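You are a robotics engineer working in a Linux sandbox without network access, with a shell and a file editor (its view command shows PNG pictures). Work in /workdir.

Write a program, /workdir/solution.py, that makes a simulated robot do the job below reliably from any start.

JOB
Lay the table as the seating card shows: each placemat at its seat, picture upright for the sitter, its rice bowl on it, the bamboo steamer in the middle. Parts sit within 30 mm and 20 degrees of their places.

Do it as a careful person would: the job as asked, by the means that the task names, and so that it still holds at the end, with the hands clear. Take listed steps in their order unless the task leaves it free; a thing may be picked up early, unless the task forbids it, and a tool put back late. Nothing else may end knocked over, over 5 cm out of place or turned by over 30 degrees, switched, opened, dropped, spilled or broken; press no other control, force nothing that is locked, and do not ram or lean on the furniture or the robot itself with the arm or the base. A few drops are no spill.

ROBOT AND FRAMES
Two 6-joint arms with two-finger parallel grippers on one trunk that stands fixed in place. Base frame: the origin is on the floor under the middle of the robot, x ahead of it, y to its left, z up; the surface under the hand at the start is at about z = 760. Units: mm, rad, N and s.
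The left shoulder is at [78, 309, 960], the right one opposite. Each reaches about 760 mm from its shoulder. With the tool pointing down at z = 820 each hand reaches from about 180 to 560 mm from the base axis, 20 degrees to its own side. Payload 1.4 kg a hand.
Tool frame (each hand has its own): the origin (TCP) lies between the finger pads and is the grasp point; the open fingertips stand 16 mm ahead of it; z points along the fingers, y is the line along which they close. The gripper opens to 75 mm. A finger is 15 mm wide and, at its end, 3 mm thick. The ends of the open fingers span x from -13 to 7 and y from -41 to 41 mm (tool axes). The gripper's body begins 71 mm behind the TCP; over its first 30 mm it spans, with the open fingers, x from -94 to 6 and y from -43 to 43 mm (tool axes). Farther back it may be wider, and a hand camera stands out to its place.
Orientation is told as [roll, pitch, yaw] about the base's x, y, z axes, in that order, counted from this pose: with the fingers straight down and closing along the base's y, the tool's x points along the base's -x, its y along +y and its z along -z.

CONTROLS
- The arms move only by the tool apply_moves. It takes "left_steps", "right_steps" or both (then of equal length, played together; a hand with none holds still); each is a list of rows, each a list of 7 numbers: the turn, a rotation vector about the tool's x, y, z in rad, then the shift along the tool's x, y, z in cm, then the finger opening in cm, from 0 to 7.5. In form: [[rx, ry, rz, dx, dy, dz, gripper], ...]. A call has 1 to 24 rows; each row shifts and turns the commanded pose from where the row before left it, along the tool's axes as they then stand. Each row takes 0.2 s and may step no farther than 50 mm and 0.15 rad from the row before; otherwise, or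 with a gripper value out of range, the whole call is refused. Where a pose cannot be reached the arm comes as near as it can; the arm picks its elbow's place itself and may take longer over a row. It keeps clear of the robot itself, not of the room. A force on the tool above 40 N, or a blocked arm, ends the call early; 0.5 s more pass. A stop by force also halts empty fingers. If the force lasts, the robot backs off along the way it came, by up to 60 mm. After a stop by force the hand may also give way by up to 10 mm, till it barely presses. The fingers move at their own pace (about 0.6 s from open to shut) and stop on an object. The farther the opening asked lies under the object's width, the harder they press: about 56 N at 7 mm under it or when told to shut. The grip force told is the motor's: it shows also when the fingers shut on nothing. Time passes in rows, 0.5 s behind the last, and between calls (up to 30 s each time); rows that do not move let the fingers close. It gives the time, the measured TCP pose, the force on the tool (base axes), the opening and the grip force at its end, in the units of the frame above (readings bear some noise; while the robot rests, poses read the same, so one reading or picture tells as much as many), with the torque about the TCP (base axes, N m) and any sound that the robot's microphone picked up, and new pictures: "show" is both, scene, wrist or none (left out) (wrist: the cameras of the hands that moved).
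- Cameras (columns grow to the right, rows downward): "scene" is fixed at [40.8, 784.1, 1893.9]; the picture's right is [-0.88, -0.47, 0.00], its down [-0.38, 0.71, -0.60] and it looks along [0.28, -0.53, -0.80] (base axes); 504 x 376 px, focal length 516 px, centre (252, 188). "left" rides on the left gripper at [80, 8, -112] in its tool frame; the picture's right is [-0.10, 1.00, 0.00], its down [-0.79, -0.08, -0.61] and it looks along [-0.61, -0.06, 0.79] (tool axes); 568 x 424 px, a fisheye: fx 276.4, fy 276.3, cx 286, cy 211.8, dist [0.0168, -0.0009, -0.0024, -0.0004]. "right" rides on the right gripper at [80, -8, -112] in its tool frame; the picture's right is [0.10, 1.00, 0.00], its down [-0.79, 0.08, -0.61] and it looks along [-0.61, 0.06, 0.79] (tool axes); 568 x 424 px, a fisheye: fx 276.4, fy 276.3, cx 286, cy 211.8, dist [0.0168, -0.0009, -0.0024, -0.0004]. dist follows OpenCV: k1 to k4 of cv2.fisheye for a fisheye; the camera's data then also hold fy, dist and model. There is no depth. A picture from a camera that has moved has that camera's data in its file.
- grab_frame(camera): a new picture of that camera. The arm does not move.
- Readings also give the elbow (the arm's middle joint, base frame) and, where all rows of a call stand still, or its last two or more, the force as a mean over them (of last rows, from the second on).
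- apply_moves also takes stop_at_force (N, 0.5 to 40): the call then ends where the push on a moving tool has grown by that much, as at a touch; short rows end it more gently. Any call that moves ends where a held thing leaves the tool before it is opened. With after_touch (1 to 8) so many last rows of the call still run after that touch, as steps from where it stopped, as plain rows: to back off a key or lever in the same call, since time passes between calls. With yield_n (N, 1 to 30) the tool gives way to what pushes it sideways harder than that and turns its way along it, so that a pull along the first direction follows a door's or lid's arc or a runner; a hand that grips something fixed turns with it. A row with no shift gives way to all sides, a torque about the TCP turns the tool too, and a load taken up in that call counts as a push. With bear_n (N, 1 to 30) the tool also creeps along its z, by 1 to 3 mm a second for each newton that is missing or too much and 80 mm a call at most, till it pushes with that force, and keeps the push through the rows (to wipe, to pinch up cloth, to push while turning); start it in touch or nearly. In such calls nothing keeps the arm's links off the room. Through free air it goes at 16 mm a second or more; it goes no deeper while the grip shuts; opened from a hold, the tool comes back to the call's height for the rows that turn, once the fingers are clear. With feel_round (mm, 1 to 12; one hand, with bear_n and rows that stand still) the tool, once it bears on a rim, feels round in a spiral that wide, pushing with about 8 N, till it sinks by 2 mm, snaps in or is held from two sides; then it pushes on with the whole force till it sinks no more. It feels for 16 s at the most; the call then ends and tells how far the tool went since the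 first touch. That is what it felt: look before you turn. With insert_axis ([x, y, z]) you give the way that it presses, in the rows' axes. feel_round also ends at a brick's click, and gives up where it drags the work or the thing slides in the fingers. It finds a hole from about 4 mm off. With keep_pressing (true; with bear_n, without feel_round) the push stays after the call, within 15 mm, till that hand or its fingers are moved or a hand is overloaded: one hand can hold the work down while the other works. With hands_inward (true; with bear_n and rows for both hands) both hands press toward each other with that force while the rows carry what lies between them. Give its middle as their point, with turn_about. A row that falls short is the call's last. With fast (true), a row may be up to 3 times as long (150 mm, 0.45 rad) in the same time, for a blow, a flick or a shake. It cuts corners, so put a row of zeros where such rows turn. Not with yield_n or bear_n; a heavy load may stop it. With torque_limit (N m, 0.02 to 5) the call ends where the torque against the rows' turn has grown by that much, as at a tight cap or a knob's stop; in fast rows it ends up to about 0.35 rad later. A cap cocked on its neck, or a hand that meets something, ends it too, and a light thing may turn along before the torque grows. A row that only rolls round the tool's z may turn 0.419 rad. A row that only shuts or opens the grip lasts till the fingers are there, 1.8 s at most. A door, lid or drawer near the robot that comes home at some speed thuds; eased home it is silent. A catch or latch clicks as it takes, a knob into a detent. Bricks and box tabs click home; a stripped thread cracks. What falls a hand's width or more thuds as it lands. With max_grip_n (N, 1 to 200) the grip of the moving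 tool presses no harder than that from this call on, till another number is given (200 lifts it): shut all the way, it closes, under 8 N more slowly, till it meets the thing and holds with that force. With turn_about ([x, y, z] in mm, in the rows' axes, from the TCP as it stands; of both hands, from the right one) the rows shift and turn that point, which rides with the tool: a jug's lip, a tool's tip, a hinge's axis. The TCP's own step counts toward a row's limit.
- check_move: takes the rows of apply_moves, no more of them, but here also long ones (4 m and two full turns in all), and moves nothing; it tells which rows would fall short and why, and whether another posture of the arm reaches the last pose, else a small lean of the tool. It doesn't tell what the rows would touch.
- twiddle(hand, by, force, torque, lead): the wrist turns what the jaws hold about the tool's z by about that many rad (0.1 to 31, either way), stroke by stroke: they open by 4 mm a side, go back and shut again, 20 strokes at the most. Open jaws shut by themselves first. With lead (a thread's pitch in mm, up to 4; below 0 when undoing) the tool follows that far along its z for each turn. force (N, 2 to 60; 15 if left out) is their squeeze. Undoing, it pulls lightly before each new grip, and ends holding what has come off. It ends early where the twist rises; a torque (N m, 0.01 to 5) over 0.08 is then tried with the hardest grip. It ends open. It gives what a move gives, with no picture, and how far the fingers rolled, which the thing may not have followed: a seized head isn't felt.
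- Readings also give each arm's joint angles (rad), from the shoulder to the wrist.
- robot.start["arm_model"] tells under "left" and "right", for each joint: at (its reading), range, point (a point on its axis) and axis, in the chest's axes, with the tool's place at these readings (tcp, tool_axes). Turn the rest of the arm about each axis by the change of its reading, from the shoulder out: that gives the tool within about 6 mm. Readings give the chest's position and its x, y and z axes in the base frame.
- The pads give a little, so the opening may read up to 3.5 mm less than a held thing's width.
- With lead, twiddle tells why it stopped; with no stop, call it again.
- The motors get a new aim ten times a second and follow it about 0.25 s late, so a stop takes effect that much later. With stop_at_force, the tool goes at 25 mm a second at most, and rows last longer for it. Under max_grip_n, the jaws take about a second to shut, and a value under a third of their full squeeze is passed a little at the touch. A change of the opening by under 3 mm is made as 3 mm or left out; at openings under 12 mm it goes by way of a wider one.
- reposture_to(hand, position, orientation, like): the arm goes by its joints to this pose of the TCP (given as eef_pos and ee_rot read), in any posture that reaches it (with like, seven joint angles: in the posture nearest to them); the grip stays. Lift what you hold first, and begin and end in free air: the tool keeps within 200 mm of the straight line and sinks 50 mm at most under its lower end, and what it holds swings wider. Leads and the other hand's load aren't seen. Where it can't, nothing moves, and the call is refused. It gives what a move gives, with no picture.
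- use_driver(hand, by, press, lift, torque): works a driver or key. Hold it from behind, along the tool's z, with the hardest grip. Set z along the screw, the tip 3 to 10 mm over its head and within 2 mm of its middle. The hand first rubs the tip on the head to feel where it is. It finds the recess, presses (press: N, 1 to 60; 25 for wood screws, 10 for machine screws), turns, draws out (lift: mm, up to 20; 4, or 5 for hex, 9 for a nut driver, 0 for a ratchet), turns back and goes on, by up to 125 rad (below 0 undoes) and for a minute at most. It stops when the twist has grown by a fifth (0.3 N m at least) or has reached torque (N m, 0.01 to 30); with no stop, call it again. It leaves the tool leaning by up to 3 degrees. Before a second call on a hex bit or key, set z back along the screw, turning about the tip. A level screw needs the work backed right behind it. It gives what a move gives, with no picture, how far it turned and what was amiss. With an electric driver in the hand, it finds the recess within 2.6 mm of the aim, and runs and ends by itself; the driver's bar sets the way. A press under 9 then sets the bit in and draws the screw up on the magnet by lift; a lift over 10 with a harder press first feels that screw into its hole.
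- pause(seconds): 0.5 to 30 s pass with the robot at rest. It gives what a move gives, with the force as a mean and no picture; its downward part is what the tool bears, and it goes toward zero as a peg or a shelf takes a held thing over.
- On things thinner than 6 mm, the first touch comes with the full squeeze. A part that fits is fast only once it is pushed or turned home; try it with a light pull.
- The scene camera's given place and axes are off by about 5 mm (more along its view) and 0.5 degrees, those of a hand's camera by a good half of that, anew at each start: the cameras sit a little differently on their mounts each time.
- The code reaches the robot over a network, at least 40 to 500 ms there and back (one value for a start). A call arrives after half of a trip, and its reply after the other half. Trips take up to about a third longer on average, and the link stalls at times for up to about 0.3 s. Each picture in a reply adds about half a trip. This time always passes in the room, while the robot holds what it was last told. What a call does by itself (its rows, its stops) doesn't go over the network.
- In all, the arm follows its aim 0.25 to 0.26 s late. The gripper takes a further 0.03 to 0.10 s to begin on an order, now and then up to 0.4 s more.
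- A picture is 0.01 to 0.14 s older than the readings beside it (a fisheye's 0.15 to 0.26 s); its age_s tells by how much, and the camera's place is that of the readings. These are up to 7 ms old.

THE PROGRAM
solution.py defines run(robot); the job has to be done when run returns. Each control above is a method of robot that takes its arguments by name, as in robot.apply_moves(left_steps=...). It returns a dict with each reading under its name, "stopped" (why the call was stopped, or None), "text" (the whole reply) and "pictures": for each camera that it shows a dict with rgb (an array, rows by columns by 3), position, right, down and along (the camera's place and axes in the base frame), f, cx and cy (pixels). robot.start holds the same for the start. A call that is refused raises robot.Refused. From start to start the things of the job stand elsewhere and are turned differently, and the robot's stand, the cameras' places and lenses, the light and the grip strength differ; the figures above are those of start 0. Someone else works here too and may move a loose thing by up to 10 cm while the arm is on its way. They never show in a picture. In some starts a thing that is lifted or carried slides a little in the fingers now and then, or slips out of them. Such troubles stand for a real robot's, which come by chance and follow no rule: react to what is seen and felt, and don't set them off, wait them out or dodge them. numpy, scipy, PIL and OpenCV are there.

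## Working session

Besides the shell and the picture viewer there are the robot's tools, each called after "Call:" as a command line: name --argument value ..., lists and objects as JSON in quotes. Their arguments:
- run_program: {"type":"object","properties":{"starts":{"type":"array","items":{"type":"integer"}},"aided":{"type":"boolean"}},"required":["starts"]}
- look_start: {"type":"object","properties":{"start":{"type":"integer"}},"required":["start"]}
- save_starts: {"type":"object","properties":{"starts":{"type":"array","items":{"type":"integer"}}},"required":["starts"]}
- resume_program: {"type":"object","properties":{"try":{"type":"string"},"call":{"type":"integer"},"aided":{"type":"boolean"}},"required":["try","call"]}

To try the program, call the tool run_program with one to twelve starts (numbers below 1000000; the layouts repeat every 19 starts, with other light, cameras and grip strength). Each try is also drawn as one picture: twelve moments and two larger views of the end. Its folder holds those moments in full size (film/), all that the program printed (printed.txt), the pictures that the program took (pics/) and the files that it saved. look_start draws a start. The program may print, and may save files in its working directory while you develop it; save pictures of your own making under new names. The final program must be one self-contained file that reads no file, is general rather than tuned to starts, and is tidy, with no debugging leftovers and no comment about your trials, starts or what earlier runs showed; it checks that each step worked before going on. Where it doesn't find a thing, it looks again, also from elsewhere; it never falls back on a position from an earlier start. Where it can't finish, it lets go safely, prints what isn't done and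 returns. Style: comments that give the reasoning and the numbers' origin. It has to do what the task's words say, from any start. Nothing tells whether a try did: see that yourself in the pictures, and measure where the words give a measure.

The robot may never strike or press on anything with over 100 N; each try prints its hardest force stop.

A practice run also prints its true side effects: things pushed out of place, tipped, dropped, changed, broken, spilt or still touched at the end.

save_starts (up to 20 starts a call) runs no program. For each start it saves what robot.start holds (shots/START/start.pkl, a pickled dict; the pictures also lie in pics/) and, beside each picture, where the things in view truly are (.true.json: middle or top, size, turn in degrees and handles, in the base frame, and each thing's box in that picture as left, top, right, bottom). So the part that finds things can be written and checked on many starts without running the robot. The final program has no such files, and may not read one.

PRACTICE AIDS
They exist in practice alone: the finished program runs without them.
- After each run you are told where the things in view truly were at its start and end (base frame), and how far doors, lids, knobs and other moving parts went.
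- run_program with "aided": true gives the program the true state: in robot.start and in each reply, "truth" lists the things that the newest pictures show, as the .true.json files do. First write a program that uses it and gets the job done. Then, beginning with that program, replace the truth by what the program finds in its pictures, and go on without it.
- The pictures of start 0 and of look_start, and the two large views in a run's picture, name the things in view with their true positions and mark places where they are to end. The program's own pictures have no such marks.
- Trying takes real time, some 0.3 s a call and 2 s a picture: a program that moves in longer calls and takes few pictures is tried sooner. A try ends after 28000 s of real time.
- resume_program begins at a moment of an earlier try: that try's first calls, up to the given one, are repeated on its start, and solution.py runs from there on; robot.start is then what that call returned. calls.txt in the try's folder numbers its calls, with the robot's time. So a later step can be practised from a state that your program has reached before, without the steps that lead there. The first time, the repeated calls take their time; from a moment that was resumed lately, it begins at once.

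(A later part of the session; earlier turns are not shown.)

```bash
cd /workdir; cat dev/src/p3*
```

```text
# ---------------------------------------------------------------- finding the card

# The card as measured: its size, the lean of its face, and the plan of the table on that face
# (scale, and its middle to the right of and above the middle of the foot).
CARD_WIDTH, CARD_DEPTH, CARD_H, CARD_LEAN = 340.0, 124.0, 230.0, np.radians(25.3)
PLAN_SCALE, PLAN_MIDDLE = 0.2382, np.array([-10.8, 162.0])


class Card:
    """The card, by the middle of its footprint and the way that its back points."""

    def __init__(self, xy, yaw):
        self.xy, self.yaw = np.array(xy, float), yaw
        self.back, self.left = towards(yaw), towards(yaw + QUARTER)
        self.foot = self.xy - CARD_DEPTH / 2 * self.back
        self.axes = np.array([at_height(-self.left, 0.0), at_height(np.sin(CARD_LEAN) * self.back, np.cos(CARD_LEAN))])

    def gap(self, xy):
        beyond = np.abs(spin(xy - self.xy, -self.yaw)) - (CARD_DEPTH / 2, CARD_WIDTH / 2)
        return norm(np.maximum(beyond, 0)) + np.minimum(beyond.max(-1), 0)

    def on_plan(self, local):
        """Where the plan shows points of the table, given in the table's own axes."""
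        return at_height(self.foot, TOP) + (PLAN_MIDDLE + PLAN_SCALE * spin(local, QUARTER)) @ self.axes

    def off_outline(self, view, own_rays):
        """By how many pixels these rays pass outside each side of the plan."""
        return own_rays @ view.axes @ side_planes(self.on_plan(CORNERS * TABLE_SIZE), view.eye)[2].T * view.focal[0]


def find_card(view, table):
    """The card, from the outline of its orange plan, or None. The view's pose is corrected with it."""
    start = view.change
    for patch in view.red_patches()[:5]:
        cv2.drawContours(patch, cv2.findContours(patch, cv2.RETR_EXTERNAL, cv2.CHAIN_APPROX_NONE)[0], -1, 1, -1)
        # At this level sharp and blurred cameras see the outline in the same place.
        own = view.own_rays(view.border_of(patch, 0.55 * np.median(view.wood[patch > 0]))[0])[::2]
        view.shift_pose(start)
        # The patch's size tells roughly how far off it is.
        far = PLAN_SCALE * view.focal[0] * np.sqrt(0.8 * np.prod(TABLE_SIZE) / patch.sum())
        guess = view.eye + far * view.own_rays(np.argwhere(patch).mean(0)[::-1]) @ view.axes
        if len(own) < 80 or table.margin(guess[:2]) < -150:
            continue

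        def misfits(x, scale):
            view.shift_pose(x[:6] * view.doubt)
            off = Card(x[6:8], x[8]).off_outline(view, own).max(1)
            # Where a picture or a label touches the outline, the border strays: the logarithm disregards that.
            return np.concatenate([x[:6], np.sign(off) * np.sqrt(np.log1p((off / scale) ** 2)),
                                   *view.misfit(table).values()])

        x = np.r_[start / view.doubt, guess[:2], table.yaw]
        for scale in (15, 3, 0.7):
            x = least_squares(misfits, x, args=(scale,), method="lm", max_nfev=200).x
        misfits(x, 1)
        card = Card(x[6:8], x[8])
        on = np.abs(card.off_outline(view, own)) < 1
        if on.any(1).mean() > 0.55 and on.sum(0).min() > 8 and view.strain(table) < 60 and table.margin(card.xy) > 0:
            return card
    view.shift_pose(start)
    return None


# ---------------------------------------------------------------- finding round things

SIZES = {"mat": (MAT_R, MAT_H), "bowl": (BOWL_R, BOWL_H), "steamer": (STEAMER_R, STEAMER_H)}
SIGHT = 760.0                    # farther from a hand camera, a pixel covers too much of the table
SLIVER = 17.0                    # a mat that peeps out less than this can't be told from the upper one's shadow
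AROUND = np.arange(120) * np.pi / 60
RADII = np.arange(6.0, 77.0, 5.0)        # where a mat's picture is compared
# The legend under the plan, in the plan's own millimetres: its row, the first mat, the pitch, a mat's radius,
# and the way from a mat to its bowl.
LEGEND_X, LEGEND_Y, LEGEND_WIDTH, LEGEND_R, LEGEND_BOWL = -495.5, 569.0, 1375.0, 57.0, np.array([-2.0, -124.0])
CHANCE = np.random.default_rng(0)


class Thing:
    def __init__(self, kind, xy, view, shown):
        self.kind, self.xy = kind, xy
        self.found_at = xy.copy()
        self.radius, self.height = SIZES[kind]
        # The error of its place grows with the distance, and as less of its rim is shown.
        far = norm(at_height(xy, TOP) - view.eye)
        self.doubt = 3 + max(far - 420, 0) / 20 + view.rolled * max(far - 300, 0) / 12 + 14 * (1 - shown)
        self.seat = None         # of a mat: the seat that shows its picture, once that is known
        self.askew = None        # of a mat: how far it has yet to turn
        self.below = []          # of a mat: the mats that it lies on
        self.bite = 0.0          # of a mat: how much nearer to its rim than usual it is pressed to peel it
        self.single = False      # of a mat: known to hide no other
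        self.fails = 0           # how often in a row it didn't go where it should
        self.arrivals = 0        # how often it has been brought all the way to its place
        self.overlooked = 0.0    # how much of its rim, summed up, should have shown since it was last found
        self.waits_for = None    # the mat that it has made way for
        self.tints = []          # of a bowl: the colour of its outside, from each view that showed it
        self.buns = np.zeros((0, 2))     # of the steamer: light spots in it, from its middle
        self.fresh = False       # seen well since a hand last touched anything
        self.done = False        # has been found in its place
        self.miss = np.zeros(2)  # how far from its aim it came to stand when it was last set in its place

    def luck(self):
        """A cost by chance, so that what has failed is tried in another way."""
        return CHANCE.uniform(0, 50 * self.fails)


class Seat:
    def __init__(self, xy, picture):
        self.xy, self.picture = xy, picture
        self.tint = None         # of its bowl


def weighted_sums(image, weights):
    return cv2.filter2D(image.astype(np.float32), -1, weights, borderType=cv2.BORDER_CONSTANT)


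class Flat:
    """A picture laid out on a square grid. locate() tells where a point of the grid lies in the room."""

    def __init__(self, view, low, high, cell, locate):
        self.low, self.cell = np.array(low), cell
        self.xy = np.stack(np.meshgrid(*(np.arange(a, b, cell) for a, b in zip(low, high)), indexing="ij"), -1)
        points = locate(self.xy)
        self.rgb, self.wood = view.sample(view.rgb, points), view.sample(view.wood, points)
        self.seen = (view.sample(view.clear, points) > 0) & (norm(points - view.eye) < SIGHT)
        # Edges, one cell wide, as complex numbers with twice their angle, so that light-dark and dark-light
        # count alike, and with a size that levels off, so that a faint edge counts nearly as much as a strong one.
        along_x, along_y = np.gradient(cv2.GaussianBlur(np.sqrt(self.rgb), (0, 0), 0.7), axis=(0, 1))
        twice = ((along_x + 1j * along_y) ** 2).sum(-1)
        size, across = np.abs(twice), cell * towards(np.angle(twice) / 2)
        crest = size > np.maximum(self.at(size, self.xy + across), self.at(size, self.xy - across))
        self.edge = crest * self.seen * twice / (size + 0.15)

    def at(self, image, xy):
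        index = ((xy - self.low) / self.cell).astype(np.float32).reshape(-1, xy.shape[-2], 2)
        values = cv2.remap(image.astype(np.float32), index[..., 1], index[..., 0], cv2.INTER_LINEAR)
        return values.reshape(xy.shape[:-1] + image.shape[2:])

    def offsets(self, radius):
        steps = self.cell * np.arange(-int(radius / self.cell) - 3, int(radius / self.cell) + 4)
        return np.stack(np.meshgrid(steps, steps, indexing="ij"), -1)

    def disc_share(self, mask, radius):
        """For every cell, the share of the disc round it that lies in the mask."""
        disc = norm(self.offsets(radius)) < radius
        return weighted_sums(mask, disc / disc.sum())

    def ring_merit(self, radius, mask):
        """For every cell, the share of the ring round it that runs along edges, less a fifth of its share in the mask."""
        offsets = self.offsets(radius)
        ring, twice = np.exp(-((norm(offsets) - radius) / (1.4 * self.cell)) ** 2), 2 * bearing(offsets)
        along = (weighted_sums(self.edge.real * mask, ring * np.cos(twice))
                 + weighted_sums(self.edge.imag * mask, ring * np.sin(twice)))
        return along * self.cell / (2 * np.pi * radius) - 0.2 * weighted_sums(mask, ring / ring.sum())

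    def on_ring(self, xy, radius, mask, width=1.2):
        """The edge cells in the mask: their offsets from xy, and how well each fits the ring."""
        cells = mask & (np.abs(self.edge) > 0.1)
        offsets = self.xy[cells] - xy
        along = np.maximum((self.edge[cells] * np.exp(-2j * bearing(offsets))).real - 0.1, 0)
        return offsets, along * np.exp(-((norm(offsets) - radius) / (width * self.cell)) ** 2)

    def best_ring(self, merit, radius, mask):
        """Middle and radius of the ring with the best merit, fitted to its edge cells."""
        xy, grown = self.xy[np.unravel_index(merit.argmax(), merit.shape)], 0.0
        for width in (2.0, 1.6, 1.2, 1.2):
            offsets, weights = self.on_ring(xy, radius + grown, mask, width)
            rows = np.c_[unit(offsets), np.ones(len(offsets))]
            # A short arc can't tell its radius, so that is held to the known one as by ten cells.
            step = np.linalg.solve((rows.T * weights) @ rows + np.diag([1, 1, 10]),
                                   (rows.T * weights) @ (norm(offsets) - radius))
            xy, grown = xy + step[:2], step[2]
        return xy, radius + grown

    def rim_share(self, xy, radius, mask):
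        return self.at(mask, xy + radius * towards(AROUND)).mean()

    def picture(self, xy, mask, scale=1.0, blur=0.1, angle=0.0):
        """The colours on rings round xy, smoothed within the mask, and how much each counts."""
        rings = xy + scale * RADII[:, None, None] * towards(AROUND + angle)
        weight, rgb = (cv2.GaussianBlur(image.astype(np.float32), (0, 0), blur / self.cell)
                       for image in (mask, self.rgb * mask[..., None]))
        return (self.at(rgb / (weight[..., None] + 1e-6), rings),
                (self.at(weight, rings) > 0.8) * RADII[:, None] / (RADII.sum() * len(AROUND)))


def compare(colours, weights, picture):
    """How unlike a picture these colours are at the best, and by what angle they are turned against it."""
    turned = np.stack([np.roll(picture, shift, 1) for shift in range(len(AROUND))])
    own, mixed, other = ((weights[..., None] * a * b).sum((-3, -2)) + 1e-9
                         for a, b in ((colours, colours), (colours, turned), (turned, turned)))
    # The light differs freely, its colour by a tenth at the most.
    gain = mixed.sum(1, keepdims=True) / other.sum(1, keepdims=True)
    gain = np.clip(mixed / other, 0.9 * gain, 1.1 * gain)
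    unlike = np.sqrt(np.maximum((own - 2 * gain * mixed + gain ** 2 * other).sum(1), 0) / own.sum())
    return unlike.min(), wrap(AROUND[unlike.argmin()])


def tint_of(rgb):
    """A colour apart from its brightness."""
    return np.median(rgb / (rgb.sum(-1, keepdims=True) + 1), 0)


def read_card(view, card, table):
    """The seats and the steamer's place, or None if the picture doesn't show all of that clearly."""
    flat = Flat(view, (-600, -780), (400, 680), 4.0, card.on_plan)
    on_plan = (np.abs(flat.xy) < np.array(TABLE_SIZE) / 2 - 20).all(-1)
    merit = flat.ring_merit(MAT_R, flat.seen) * on_plan
    spots = []
    while merit.max() > 0.125:
        spots.append(flat.best_ring(merit, MAT_R, on_plan)[0])
        merit[norm(flat.xy - spots[-1]) < 2 * MAT_R] = 0
    if len(spots) < 2 or not flat.seen[on_plan].all():
        return None
    middle = spots.pop(norm(np.array(spots)).argmin())
    seats = [Seat(table.to_base(xy), flat.picture(xy, flat.seen, angle=-table.yaw)[0]) for xy in spots]
    cells = [np.array([LEGEND_X, LEGEND_Y - i * LEGEND_WIDTH / len(seats)]) for i in range(len(seats))]
    # A pixel covers some 7 mm of the plan, so each small picture is tried in a few places.
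    shown = [[flat.picture(xy + off, flat.seen, LEGEND_R / MAT_R) for off in product((0, -5, 5), repeat=2)]
             for xy in cells]
    unlike = np.array([[min(compare(*icon, seat.picture)[0] for icon in icons) for icons in shown] for seat in seats])
    DBG("card", np.array(spots).ravel(), middle, (100 * unlike).min(1))
    for seat, row, i in zip(seats, unlike, linear_sum_assignment(unlike)[1]):
        bowl = cells[i] + LEGEND_BOWL + 15 * towards(AROUND)
        if row[i] > 0.18 or shown[i][0][1].sum() < 0.9 or flat.at(flat.seen, bowl).min() < 1:
            return None
        tint = tint_of(flat.at(flat.rgb, bowl))
        alike = [other.tint for other in seats if other.tint is not None and norm(other.tint - tint) < 0.05]
        seat.tint = alike[0] if alike else tint
    return seats, table.to_base(middle)


def hidden(view, points, things, card):
    """Which of these points lie behind the tall things or the card."""
    gaps = [np.ones(points.shape[:-1])]
    for rise in (2, 12, 24, 36, 48, 60, 120, 200):
        share = np.maximum(TOP + rise - points[..., 2], 0) / (view.eye[2] - points[..., 2])
        xy = points[..., :2] + share[..., None] * (view.eye - points)[..., :2]
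        # A bowl widens from a foot of 30 mm.
        gaps += [norm(xy - t.xy) - 5 - (min(t.radius, 30 + 0.8 * rise) if t.kind == "bowl" else t.radius)
                 for t in things if rise <= 60]
        gaps += [card.gap(xy) - 8] if card else []
    return np.min(gaps, 0) < 0


def lay_flat(view, table, height):
    reach = np.abs(spin(table.size / 2 * [(1, 1), (1, -1)], table.yaw)).max(0)
    return Flat(view, table.middle - reach, table.middle + reach, 2.0, lambda xy: at_height(xy, TOP + height))


def find_tall(view, table, card):
    """The bowls and the steamer, by their rims: a bowl is pale inside, the steamer tan."""
    found = []
    for kind in ("steamer", "bowl"):
        radius, height = SIZES[kind]
        flat = lay_flat(view, table, height)
        red, green, blue = np.moveaxis(flat.rgb, -1, 0)
        pale = flat.rgb.max(-1) - flat.rgb.min(-1) < 0.25 * flat.rgb.max(-1)
        # The steamer's tan is half as light as the wood, a yellow mat lighter than it.
        dark = red < 0.9 * np.median(np.append(red[flat.seen & (flat.wood > 0.8)], 0))
        right = pale if kind == "bowl" else (flat.wood < 0.8) & (blue < 0.72 * green) & (green < red) & dark
        inside = flat.disc_share(flat.seen, radius - 4) + 1e-3
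        merit = flat.ring_merit(radius, flat.seen)
        merit *= ((flat.disc_share(right & flat.seen, radius - 4) / inside > (0.93 if kind == "bowl" else 0.4))
                  & (inside > 0.4) & (table.margin(flat.xy) > 25))
        merit *= card.gap(flat.xy) > radius - 15 if card else 1
        for thing in found:
            merit[norm(flat.xy - thing.xy) < thing.radius + radius - 15] = 0
        while merit.max() > 0.2:
            xy, clearness = flat.best_ring(merit, radius, flat.seen)[0], merit.max()
            merit[norm(flat.xy - xy) < 2 * radius - 15] = 0
            within = flat.seen & (norm(flat.xy - xy) < radius - 10)
            if kind == "bowl" and clearness < 0.3 and (green[within] > 1.6 * np.median(green[within])).mean() > 0.1:
                continue                         # a light face on a grey mat: a bowl is plain inside
            thing = Thing(kind, xy, view, flat.rim_share(xy, radius, flat.seen))
            found.append(thing)
            if kind == "steamer":
                thing.doubt += 15 * (clearness < 0.27)       # that may be the ring of its foot
                light = within & (blue > 0.72 * green)
                thing.buns = flat.xy[cv2.erode(light.astype(np.uint8), np.ones((3, 3))) > 0] - xy
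            elif norm(view.eye[:2] - xy) - radius > 0.75 * (view.eye[2] - TOP - height):
                # Seen this much from the side, the outside shows under the near rim.
                near = bearing(view.eye[:2] - xy) + np.linspace(-0.5, 0.5, 11)
                wall = at_height(xy + (radius - 5) * towards(near), TOP + height - 17)[None]
                if view.sample(view.clear, wall).all():
                    thing.tints = [tint_of(view.sample(view.rgb, wall)[0])]
    return found


def find_mats(view, table, card, tall, seats):
    """The mats by their rims, also those that peep out from under others; their order; their pictures."""
    flat = lay_flat(view, table, MAT_H)
    rows, columns = np.nonzero(flat.seen & (table.margin(flat.xy) > 4))
    free = np.zeros_like(flat.seen)
    free[rows, columns] = ~hidden(view, at_height(flat.xy[rows, columns], TOP + MAT_H), tall, card)
    inside = flat.disc_share(free, MAT_R - 4)
    possible = (inside > 0.15) & (flat.disc_share(free & (flat.wood > 0.8), MAT_R - 4) < 0.02 + 0.15 * inside)
    possible &= table.margin(flat.xy) > 60
    mats, radii, unexplained = [], {}, free.copy()
    while len(mats) < len(seats):
        merit = flat.ring_merit(MAT_R + 0.5, unexplained) * possible
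        if merit.max() < 0.07:
            break
        xy, radius = flat.best_ring(merit, MAT_R + 0.5, unexplained)
        if all(norm(xy - other.xy) > SLIVER for other in mats):
            mats.append(Thing("mat", xy, view, flat.rim_share(xy, MAT_R, free)))
            radii[mats[-1]] = radius
        possible &= norm(flat.xy - flat.xy[np.unravel_index(merit.argmax(), merit.shape)]) > SLIVER - 6
        # Its own side shows too, towards the camera.
        side = (view.eye[:2] - xy) * MAT_H / (view.eye[2] - TOP)
        unexplained &= segment_distance(flat.xy, xy, xy + side) > radius + 2.5

    def rim_within(mat, other):
        return flat.on_ring(mat.xy, radii[mat], free & (norm(flat.xy - other.xy) < radii[other] - 3))[1].sum()

    # Of two that overlap, the upper is the one whose rim shows inside the other, by some cells.
    for mat in mats:
        mat.below = [other for other in mats if other is not mat and norm(mat.xy - other.xy) < 2 * MAT_R - 4
                     and rim_within(mat, other) > rim_within(other, mat) + 4]
    for mat in mats:
        mask = free & (norm(flat.xy - mat.xy) < MAT_R - 1)
        for upper in mats:
            if mat in upper.below:
                mask &= norm(flat.xy - upper.xy) > MAT_R + 5
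        colours, weights = flat.picture(mat.xy, mask, blur=4.0)
        fits = sorted((*compare(colours, weights, seat.picture), i) for i, seat in enumerate(seats))
        if weights.sum() > 0.25 and fits[0][0] < min(0.2, 0.75 * fits[1][0]):
            mat.seat, mat.askew = seats[fits[0][2]], -fits[0][1] if weights.sum() > 0.55 else None
    for mat in mats:
        # One that lies on others is nearer to the camera than the grid.
        levels = bool(mat.below) + any(lower.below for lower in mat.below)
        mat.xy += (view.eye[:2] - mat.xy) * levels * MAT_H / (view.eye[2] - TOP)
    return mats
```

```bash
cd /workdir; cat dev/src/p4* dev/src/p5*
```

```text
# ---------------------------------------------------------------- the arms

# Measures from the arm model: axis of the first joint, upper arm, forearm, wrist link, and wrist to TCP.
SHOULDER_X, SHOULDER_Y, SHOULDER_Z, SHOULDER_OUT = 60.0, 300.0, 960.0, 20.0
UPPER_ARM, FOREARM, WRIST_LINK, HAND_Z, HAND_X = 264.0, 252.3, 73.9, 166.4, 44.2
LEAST_BEND = 0.64                # nearer to full stretch the arm's force reading runs wild
TIP = 16.0                       # the fingertips stand this far ahead of the TCP
DOWN = np.diag([-1.0, 1.0, -1.0])
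STIFFNESS = np.repeat([80e3, 10e3], 3)       # N mm a rad, as measured: shoulder and elbow, and the wrist's joints
JOINTS = np.eye(6) + np.outer([0, 1, 1, 0, 0, 0], np.eye(6)[3])      # what each does to the posture (see posture_of)


def shoulder(hand):
    return np.array([SHOULDER_X, SHOULDER_Y * SIDE[hand]])


def nearer_hand(xy):
    return "left" if xy[1] > 0 else "right"


def shoulder_distances(xy):
    return np.array([norm(xy - shoulder(hand)) for hand in SIDE])


def about(axis, angle):
    angle = np.asarray(angle, float)
    return turn(angle.reshape(-1, 1) * np.eye(3)[axis]).reshape(angle.shape + (3, 3))


def pointing(azimuth, tilt, roll):
    """Tool axes with the fingers swung outward from straight down by tilt, and rolled about themselves."""
    return about(2, azimuth) @ about(1, -np.asarray(tilt)) @ DOWN @ about(2, roll)


def posture_of(hand, pos, rot):
    """Azimuth, shoulder lift, elbow bend, wrist pitch, sway and roll for poses of the TCP."""
    x, z = rot[..., 0], rot[..., 2]
    wrist = pos - HAND_Z * z - HAND_X * x - at_height(shoulder(hand), SHOULDER_Z)
    azimuth = bearing(wrist)
    out = at_height(towards(azimuth), 0.0)
    across = np.cross(UP, out)
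    pitch = np.arctan2(dot(z, out), z[..., 2]) % (2 * np.pi)
    link = np.sin(pitch)[..., None] * out + np.cos(pitch)[..., None] * UP
    unrolled = np.cross(across, link)
    roll = np.arctan2(dot(np.cross(unrolled, x), z), dot(unrolled, x))
    end = wrist - WRIST_LINK * link
    far, high = dot(end, out) - SHOULDER_OUT, end[..., 2]
    bend = np.arccos(np.clip((far ** 2 + high ** 2 - UPPER_ARM ** 2 - FOREARM ** 2) / (2 * UPPER_ARM * FOREARM), -1, 1))
    lift = np.arctan2(far, high) - np.arctan2(FOREARM * np.sin(bend), UPPER_ARM + FOREARM * np.cos(bend))
    return np.stack([azimuth, lift, bend, pitch, np.arcsin(np.clip(dot(z, across), -1, 1)), roll], -1)


def pose_of(hand, posture):
    azimuth, lift, bend, pitch, sway, roll = np.moveaxis(posture, -1, 0)
    far = SHOULDER_OUT + UPPER_ARM * np.sin(lift) + FOREARM * np.sin(lift + bend) + WRIST_LINK * np.sin(pitch)
    high = SHOULDER_Z + UPPER_ARM * np.cos(lift) + FOREARM * np.cos(lift + bend) + WRIST_LINK * np.cos(pitch)
    rot = about(2, azimuth) @ about(1, pitch) @ about(0, -sway) @ about(2, roll)
    wrist = at_height(shoulder(hand) + far[..., None] * towards(azimuth), high)
    return wrist + HAND_Z * rot[..., 2] + HAND_X * rot[..., 0], rot


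def reaches(hand, pos, rot):
    """Whether the joints allow these poses, with 0.07 rad to spare."""
    azimuth, lift, bend, pitch, sway, roll = np.moveaxis(posture_of(hand, pos, rot), -1, 0)
    return ((bend > LEAST_BEND) & (bend < 2.6) & (np.abs(pitch - lift - bend - 0.24) < 1.47)
            & (np.abs(sway) < 1.0) & (np.abs(roll) < 1.82) & (np.abs(azimuth) < 1.45))


def tip_offset(rot):
    """From the TCP to where the shut fingertips bear: the lower corner of their end, which spans x from -13 to 7."""
    return TIP * rot[..., 2] - (3 + 10 * np.tanh(rot[..., 2, :1] / 0.07)) * rot[..., 0]


def tip_pose(hand, xy, z, tilt, roll):
    """The pose that puts the shut fingertips at xy, leaning in the plane of the arm."""
    rot = pointing(bearing(xy - shoulder(hand)), tilt, roll)
    return at_height(xy, z) - tip_offset(rot), rot


def pressing(hand, xy, z, tilt, roll, push):
    """The command that makes the fingertips push so (N) at that pose: each soft joint is told to go as much
    farther as it will yield. Far out that is over 5 degrees at the wrist."""
    pos, rot = tip_pose(hand, xy, z, tilt, roll)
    posture, corner = posture_of(hand, pos, rot), np.einsum("...i,...ij->...j", tip_offset(rot), rot)
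    moved, turned = pose_of(hand, posture[..., None, :] + 1e-3 * JOINTS)
    levers = (moved + dot(turned, corner[..., None, None, :]) - at_height(xy, z)[..., None, :]) / 1e-3
    return pose_of(hand, posture + dot(levers, push[..., None, :]) / STIFFNESS @ JOINTS)


def hand_points(opening):
    """Points on the outside of the hand, in tool axes."""
    points = []
    # Each finger widens from its tip: (height above the tip, front edge, thickness).
    for height, front, thick in ((0, -13, 3), (20, -32, 10), (40, -54, 18), (58, -78, 26), (75, -94, 32)):
        points += [(x, side * (opening / 2 + thick), TIP - height)
                   for x in (front, (front + 7) / 2, 7) for side in (-1, 1)]
    points += [(x, y, z) for x in (-94, -44, 6) for y in (-50, 0, 50) for z in (-68, -101)]      # body
    points += [(x, y, z) for x in (45, 75, 105) for y in (-22, 22) for z in (-88, -135)]         # camera
    points += [(-44 + x, y, z) for x, y in ((-35, 0), (35, 0), (0, -35), (0, 35)) for z in (-140, -190)]
    return np.array(points, float)


class Hindered(Exception):
    """A move was cut short."""


class Arm:
    """Keeps track of the commanded pose, from which every row counts, and turns paths into rows."""

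    def __init__(self, robot, hand):
        self.robot, self.hand = robot, hand
        self.opening = 75.0
        self.holding = False
        self.bias = np.zeros(6)      # of its camera's pose, see View
        self.read(robot.start)
        self.aim = self.pos, self.rot

    def read(self, reply):
        self.pos = np.array(reply[self.hand + "_eef_pos"], float)
        self.rot = Rotation.from_euler("xyz", reply[self.hand + "_ee_rot"]).as_matrix() @ DOWN
        self.width = reply[self.hand + "_width"]
        self.force = np.array(reply[self.hand + "_wrist_force"], float)

    def tip(self, tilt, roll):
        """Where that corner of the fingertips is which bears at this tilt and roll."""
        rot = pointing(0.0, tilt, roll)
        return self.pos + self.rot @ (tip_offset(rot) @ rot)

    def send(self, rows, **options):
        for first in range(0, len(rows), 24):
            reply = self.robot.apply_moves(**{self.hand + "_steps": rows[first:first + 24]}, **options)
            self.read(reply)
            short = [float(mm) + 100 * float(rad)
                     for mm, rad in re.findall(r"short by ([\d.]+) mm and ([\d.]+) rad", reply["text"])]
            if reply["stopped"] or "out of reach" in reply["text"]:
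                DBG("  HINDERED", [line for line in reply["text"].split("\n") if not line.startswith(("left_", "right_", "chest"))], self.pos, self.aim[0], posture_of(self.hand, *self.aim) * 57.3)
                if reply["stopped"] or max(short, default=np.inf) > 10 or len(rows) > first + 24:
                    self.aim = self.pos, self.rot
                    raise Hindered(f"{self.hand} arm: {reply['stopped'] or 'out of reach'}")

    def follow(self, positions, rotations, pace, rest=0, **options):
        """Go through these poses at no more than pace mm a row, then stand still for some rows."""
        pos, rot = self.aim
        rows = []
        for next_pos, next_rot in zip(positions, rotations):
            swing = Rotation.from_matrix(rot.T @ next_rot).as_rotvec()
            count = int(np.ceil(max(norm(next_pos - pos) / pace, norm(swing) / 0.145, 1e-6)))
            step = (next_pos - pos) / count
            for _ in range(count):
                rows.append([*(swing / count), *(rot.T @ step / 10), self.opening / 10])
                rot = rot @ turn(swing / count)
            pos = next_pos
        self.aim = pos, rot
        self.send(rows + [[0.0] * 6 + [self.opening / 10]] * rest, **options)

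    def move(self, pose, pace):
        self.follow([pose[0]], [pose[1]], pace)

    def shift(self, by, pace, rest=0):
        self.follow([self.aim[0] + by], [self.aim[1]], pace, rest)

    def grip(self, opening, **options):
        self.opening = opening
        self.send([[0.0] * 6 + [opening / 10]], **options)

    def travel(self, goal, opening):
        """Go through free air by the joints: every pose on that way can be reached if both ends can."""
        self.aim, self.opening = (self.pos, self.rot), opening
        first, last = posture_of(self.hand, *self.aim), posture_of(self.hand, *goal)
        pos, rot = pose_of(self.hand, np.linspace(first, last, 200))
        swing = Rotation.from_matrix(rot[:-1].transpose(0, 2, 1) @ rot[1:]).magnitude()
        rows = np.r_[0, np.cumsum(np.maximum(norm(np.diff(pos, axis=0)) / 36, swing / 0.135))]
        picks = np.searchsorted(rows, np.linspace(0, rows[-1], int(rows[-1]) + 2)[1:] - 1e-9)
        self.follow(pos[picks], rot[picks], 45, rest=1)


# ---------------------------------------------------------------- the map of the table

GOOD = 9.0                       # with less doubt than this a thing counts as seen well


def resample(points, step):
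    along = np.r_[0, np.cumsum(norm(np.diff(points, axis=0)))]
    marks = np.linspace(0, along[-1], int(along[-1] / step) + 2)
    return np.stack([np.interp(marks, along, points[:, i]) for i in (0, 1)], -1)


def pair_up(found, known):
    """Which known thing each found one is: by a mat's picture where that was read, else by nearness."""
    def unlike(seen, thing):
        if seen.seat and thing.seat:
            return -100 if seen.seat is thing.seat else 45
        covered = [any(one in other.below for other in others) for one, others in ((seen, found), (thing, known))]
        return min(norm(seen.xy - thing.xy) + 15 * (covered[0] != covered[1]) + 45 * (seen.kind != thing.kind), 45)

    cost = np.reshape([unlike(seen, thing) for seen in found for thing in known], (len(found), len(known)))
    return {found[i]: known[j] for i, j in zip(*linear_sum_assignment(cost)) if cost[i, j] < 45}


class Scene:
    """Where things stand, and where there is room."""

    def __init__(self, table, card, seats, middle):
        self.table, self.card, self.seats, self.middle = table, card, seats, middle
        self.card_home = card.xy
        self.things = []
        axes = [np.arange(-half + 50, half - 49, 10.0) for half in table.size / 2]
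        self.grid = table.to_base(np.stack(np.meshgrid(*axes, indexing="ij"), -1))
        self.cells = self.grid.reshape(-1, 2)

    def all(self, *kinds, but=()):
        return [t for t in self.things if t.kind in kinds and t not in but]

    def tall(self, but=()):
        return self.all("bowl", "steamer", but=but)

    def above(self, mat):
        return [other for other in self.things if mat in other.below]

    def missing(self, kind):
        return (1 if kind == "steamer" else len(self.seats)) - len(self.all(kind))

    def is_gone(self, thing, view):
        """Of a thing that wasn't found: whether so much of its rim lay in plain view that it can't be there."""
        rim = at_height(thing.xy + thing.radius * towards(AROUND), TOP + thing.height)[None]
        shown = (view.sample(view.clear, rim) > 0) & (norm(rim - view.eye) < 560)
        shown &= ~hidden(view, rim, self.tall([thing]), self.card)
        for upper in self.above(thing):
            shown &= norm(rim[..., :2] - upper.xy) > MAT_R + 12
        thing.overlooked += shown.mean()
        # A shadow can pass for a mat under others. Little of that ever shows, but it fails to show again and again.
        shadow = thing.kind == "mat" and not thing.seat and thing.overlooked > 0.5
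        return shadow or shown.mean() > (0.4 if self.above(thing) else 0.75)

    def forget(self, gone):
        self.things = [thing for thing in self.things if thing not in gone]
        for thing in self.things:
            thing.below = [lower for lower in thing.below if lower not in gone]

    def merge(self, found, known, view):
        """Take what a view showed into the map. Gives the map's thing for each found one that was taken."""
        same = pair_up(found, known)
        for seen, thing in same.items():
            off = thing.xy - seen.xy
            better = seen.doubt < thing.doubt + 2.5 or norm(off) > 2 * seen.doubt + 6
            if better:
                # Each view has an error of its own: unless the thing has moved, its old place counts too.
                share = (norm(off) < 18) / (1 + (thing.doubt / seen.doubt) ** 2)
                thing.xy, thing.doubt, thing.buns = seen.xy + share * off, seen.doubt, seen.buns
            if seen.askew is not None and (better or thing.askew is None):
                thing.askew = seen.askew
            thing.seat, thing.tints, thing.overlooked = seen.seat or thing.seat, thing.tints + seen.tints, 0.0
        self.forget([thing for thing in known if thing not in same.values() and self.is_gone(thing, view)])
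        for seen in found:
            if seen in same:
                continue
            # A sure find ousts the most doubtful thing of its kind, if there is one too many.
            sure = seen.seat if seen.kind == "mat" else seen.doubt < GOOD + 3
            rivals = [t for t in self.all(seen.kind) if not t.seat and (seen.seat or t not in same.values())]
            if sure and rivals and not self.missing(seen.kind):
                self.forget([min(rivals, key=lambda t: norm(t.xy - seen.xy) - 20 * t.doubt)])
            likely = seen.kind != "mat" or seen.doubt < GOOD or any(up.seat and seen in up.below for up in found)
            likely &= all(norm(seen.xy - other.xy) > 50 for other in self.all("steamer"))     # as wide as a mat
            if self.missing(seen.kind) and (sure or likely):
                self.things.append(seen)
                same[seen] = seen
        for seen, thing in same.items():
            thing.fresh |= seen.doubt < GOOD and not (thing.kind == "mat" and (seen.below or self.missing("mat")))
        return same

    def floor_at(self, xy):
        """How high above the table a bowl or the steamer would stand at xy."""
        return MAT_H * any(norm(xy - mat.xy) < MAT_R + 25 for mat in self.all("mat"))

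    def tall_in(self, view):
        found = find_tall(view, self.table, self.card)
        for seen in found:
            # On a mat it is nearer to the camera than was reckoned.
            seen.xy += (view.eye[:2] - seen.xy) * self.floor_at(seen.xy) / (view.eye[2] - TOP - seen.height)
        return found

    def note(self, view):
        """Bring the map up to date with a view."""
        self.merge(self.tall_in(view), self.tall(), view)
        mats = find_mats(view, self.table, self.card, self.tall(), self.seats)
        same = self.merge(mats, self.all("mat"), view)
        for upper, lower in [(same[a], same[b]) for a in same for b in a.below if b in same]:
            lower.below = [other for other in lower.below if other is not upper]
            upper.below = [other for other in upper.below if other is not lower] + [lower]
        for mat in self.all("mat"):
            if not mat.seat and any(norm(mat.xy - other.xy) < SLIVER - 2 for other in self.all("mat", but=[mat])):
                self.forget([mat])
        for mat in self.all("mat"):
            mat.below = [low for low in mat.below if low in self.things and norm(low.xy - mat.xy) < 2 * MAT_R - 4]

    def may_hide(self, mat):
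        """Whether a mat that is missing could lie right under this one."""
        return self.missing("mat") and not (mat.single or mat.below or self.above(mat))

    def card_strayed(self):
        return norm(self.card.xy - self.card_home)

    def place_of(self, seat):
        """Where a seat's mat is to lie: up to 20 mm off the seat if the card stands that near."""
        spots = seat.xy + np.arange(0, 21, 2.0)[:, None, None] * towards(np.arange(0, 6.28, 0.2))
        spots = spots.reshape(-1, 2)
        gap = 3 + max(self.card_strayed() - 39, 0)      # more if the card must not go any farther
        return spots[np.minimum(self.card.gap(spots) - MAT_R, gap).round(1).argmax()]

    def room(self, xy, radius, others=()):
        """The least gap between a disc at xy and the table's edge, the card or these things."""
        gap = np.minimum(self.table.margin(xy), self.card.gap(xy))
        for other in others:
            gap = np.minimum(gap, norm(xy - other.xy) - other.radius)
        return gap - radius

    def headroom(self, pos, rot, opening, but=(), card=True):
        """The least gap between a hand at these poses and anything that stands up."""
        points = pos[..., None, :] + hand_points(opening) @ np.swapaxes(rot, -1, -2)
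        xy, z = points[..., :2], points[..., 2]
        gap = np.maximum(xy[..., 0] - PLATE_X, z - PLATE_Z) - 12        # the robot itself keeps that far off it
        if card:
            gap = np.minimum(gap, np.maximum(self.card.gap(xy), z - TOP - CARD_H))
        for hand in SIDE:
            gap = np.minimum(gap, norm(xy - shoulder(hand)) - 60)
        for thing in self.tall(but):
            gap = np.minimum(gap, np.maximum(norm(xy - thing.xy) - thing.radius, z - TOP - MAT_H - thing.height))
        return gap.min(-1)

    def in_the_way(self, thing):
        """The things that a thing must go round: a carried one passes over the mats."""
        return self.all(*SIZES, but=[thing] + thing.below) if thing.kind == "mat" else self.tall([thing])

    def leeway(self, xy, thing):
        """The room that a thing would have at xy. The card gets a wider berth: it can't be put back."""
        return np.minimum(self.room(xy, thing.radius, self.in_the_way(thing)), self.card.gap(xy) - thing.radius - 15)

    def ways_from(self, thing):
        """Cheapest ways over the grid. Tight places cost more, and going through other things very much."""
        room = self.leeway(self.grid, thing)
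        cost = 1 + 2 * np.clip(1 - room / 35, 0, 1) ** 2 + np.where(room < 0, 5 - 2 * room, 0)
        cost += 4 * np.maximum(-self.room(self.grid, thing.radius, self.tall([thing])), 0)     # parking is much work
        cost = (cost + 1000 * (self.room(self.grid, thing.radius) < 0)).ravel()
        index = np.arange(cost.size).reshape(room.shape)
        links = [(index[:, :-1], index[:, 1:]), (index[:-1], index[1:]),
                 (index[:-1, :-1], index[1:, 1:]), (index[:-1, 1:], index[1:, :-1])]
        a, b = (np.concatenate([link[i].ravel() for link in links]) for i in (0, 1))
        graph = coo_matrix((norm(self.cells[a] - self.cells[b]) * (cost[a] + cost[b]) / 2, (a, b)), (cost.size,) * 2)
        return dijkstra(graph, directed=False, indices=norm(self.cells - thing.xy).argmin(), return_predecessors=True)

    def route(self, thing, goal):
        """A way of few straight legs to the goal, in 10 mm steps, and the things that block it."""
        cells, others = self.cells, self.in_the_way(thing)
        before = self.ways_from(thing)[1]
        chain = [norm(cells - goal).argmin()]
        while before[chain[-1]] >= 0:
            chain.append(before[chain[-1]])
        points = np.array([thing.xy, *cells[chain[-2:0:-1]], goal])
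        room = np.minimum(self.leeway(points, thing), 28)
        corners = [0]
        while corners[-1] < len(points) - 1:
            i = corners[-1]
            for j in range(len(points) - 1, i, -1):
                leg = np.linspace(points[i], points[j], j - i + 1)
                if (self.leeway(leg, thing) >= room[i:j + 1] - 3).all():
                    break
            corners.append(j)
        path = resample(points[corners], 10)
        gaps = [norm(path - other.xy) - other.radius - thing.radius for other in others]
        return path, [other for other, gap in zip(others, gaps)
                      if gap[-1] < -4 or gap.min() < min(gap[0], 0) - 4]

    def lane_gap(self, xy, radius, seats=None):
        """The gap to the lanes along which the mats go, from the middle of the table to the seats."""
        return np.min([segment_distance(xy, self.middle, seat.xy) for seat in seats or self.seats], 0) - MAT_R - radius


def parking_layouts(thing, cells, room, toll, taken, standing, depth):
    """Ways to park a thing on one of the cells, cheapest first: (cost, [(thing, spot), ...]).

    Things still standing may be moved in their turn, depth times over; those in taken have their spots.
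    """
    gaps = [norm(cells - xy) - other.radius - thing.radius for other, xy in taken + [(t, t.xy) for t in standing]]
    gaps = np.reshape(gaps, (-1, len(cells)))
    own = 200 + toll + 0.2 * norm(cells - thing.xy) - np.minimum(room - thing.radius, 40)
    own += 80 * (cells[:, 1] * thing.xy[1] < -1e4)       # from the other half, it may have to change hands
    own += (2 * np.maximum(30 - gaps, 0) * (gaps >= 12)).sum(0)
    fixed = gaps[:len(taken)] if depth else gaps
    fit = (room > thing.radius + 8) & (fixed >= 12).all(0) & (norm(cells - thing.xy) > 30)
    guess = np.where(fit, own + 250 * (gaps < 12).sum(0), np.inf)
    layouts = []
    for _ in range((1, 6, 24)[depth]):
        best = guess.argmin()
        if np.isinf(guess[best]):
            break
        guess[norm(cells - cells[best]) < 25] = np.inf
        crowded = [t for t, gap in zip(standing, gaps[len(taken):, best]) if gap < 12]
        cost, moves = own[best], [(thing, cells[best])]
        for other in crowded:
            rest = [t for t in standing if t not in crowded and t not in dict(moves)]
            extra, more = (parking_layouts(other, cells, room, toll, taken + moves, rest, depth - 1) + [(np.inf, [])])[0]
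            cost, moves = cost + extra, moves + more
        if cost < np.inf:
            layouts.append((cost, moves))
    return sorted(layouts, key=lambda layout: layout[0])
```

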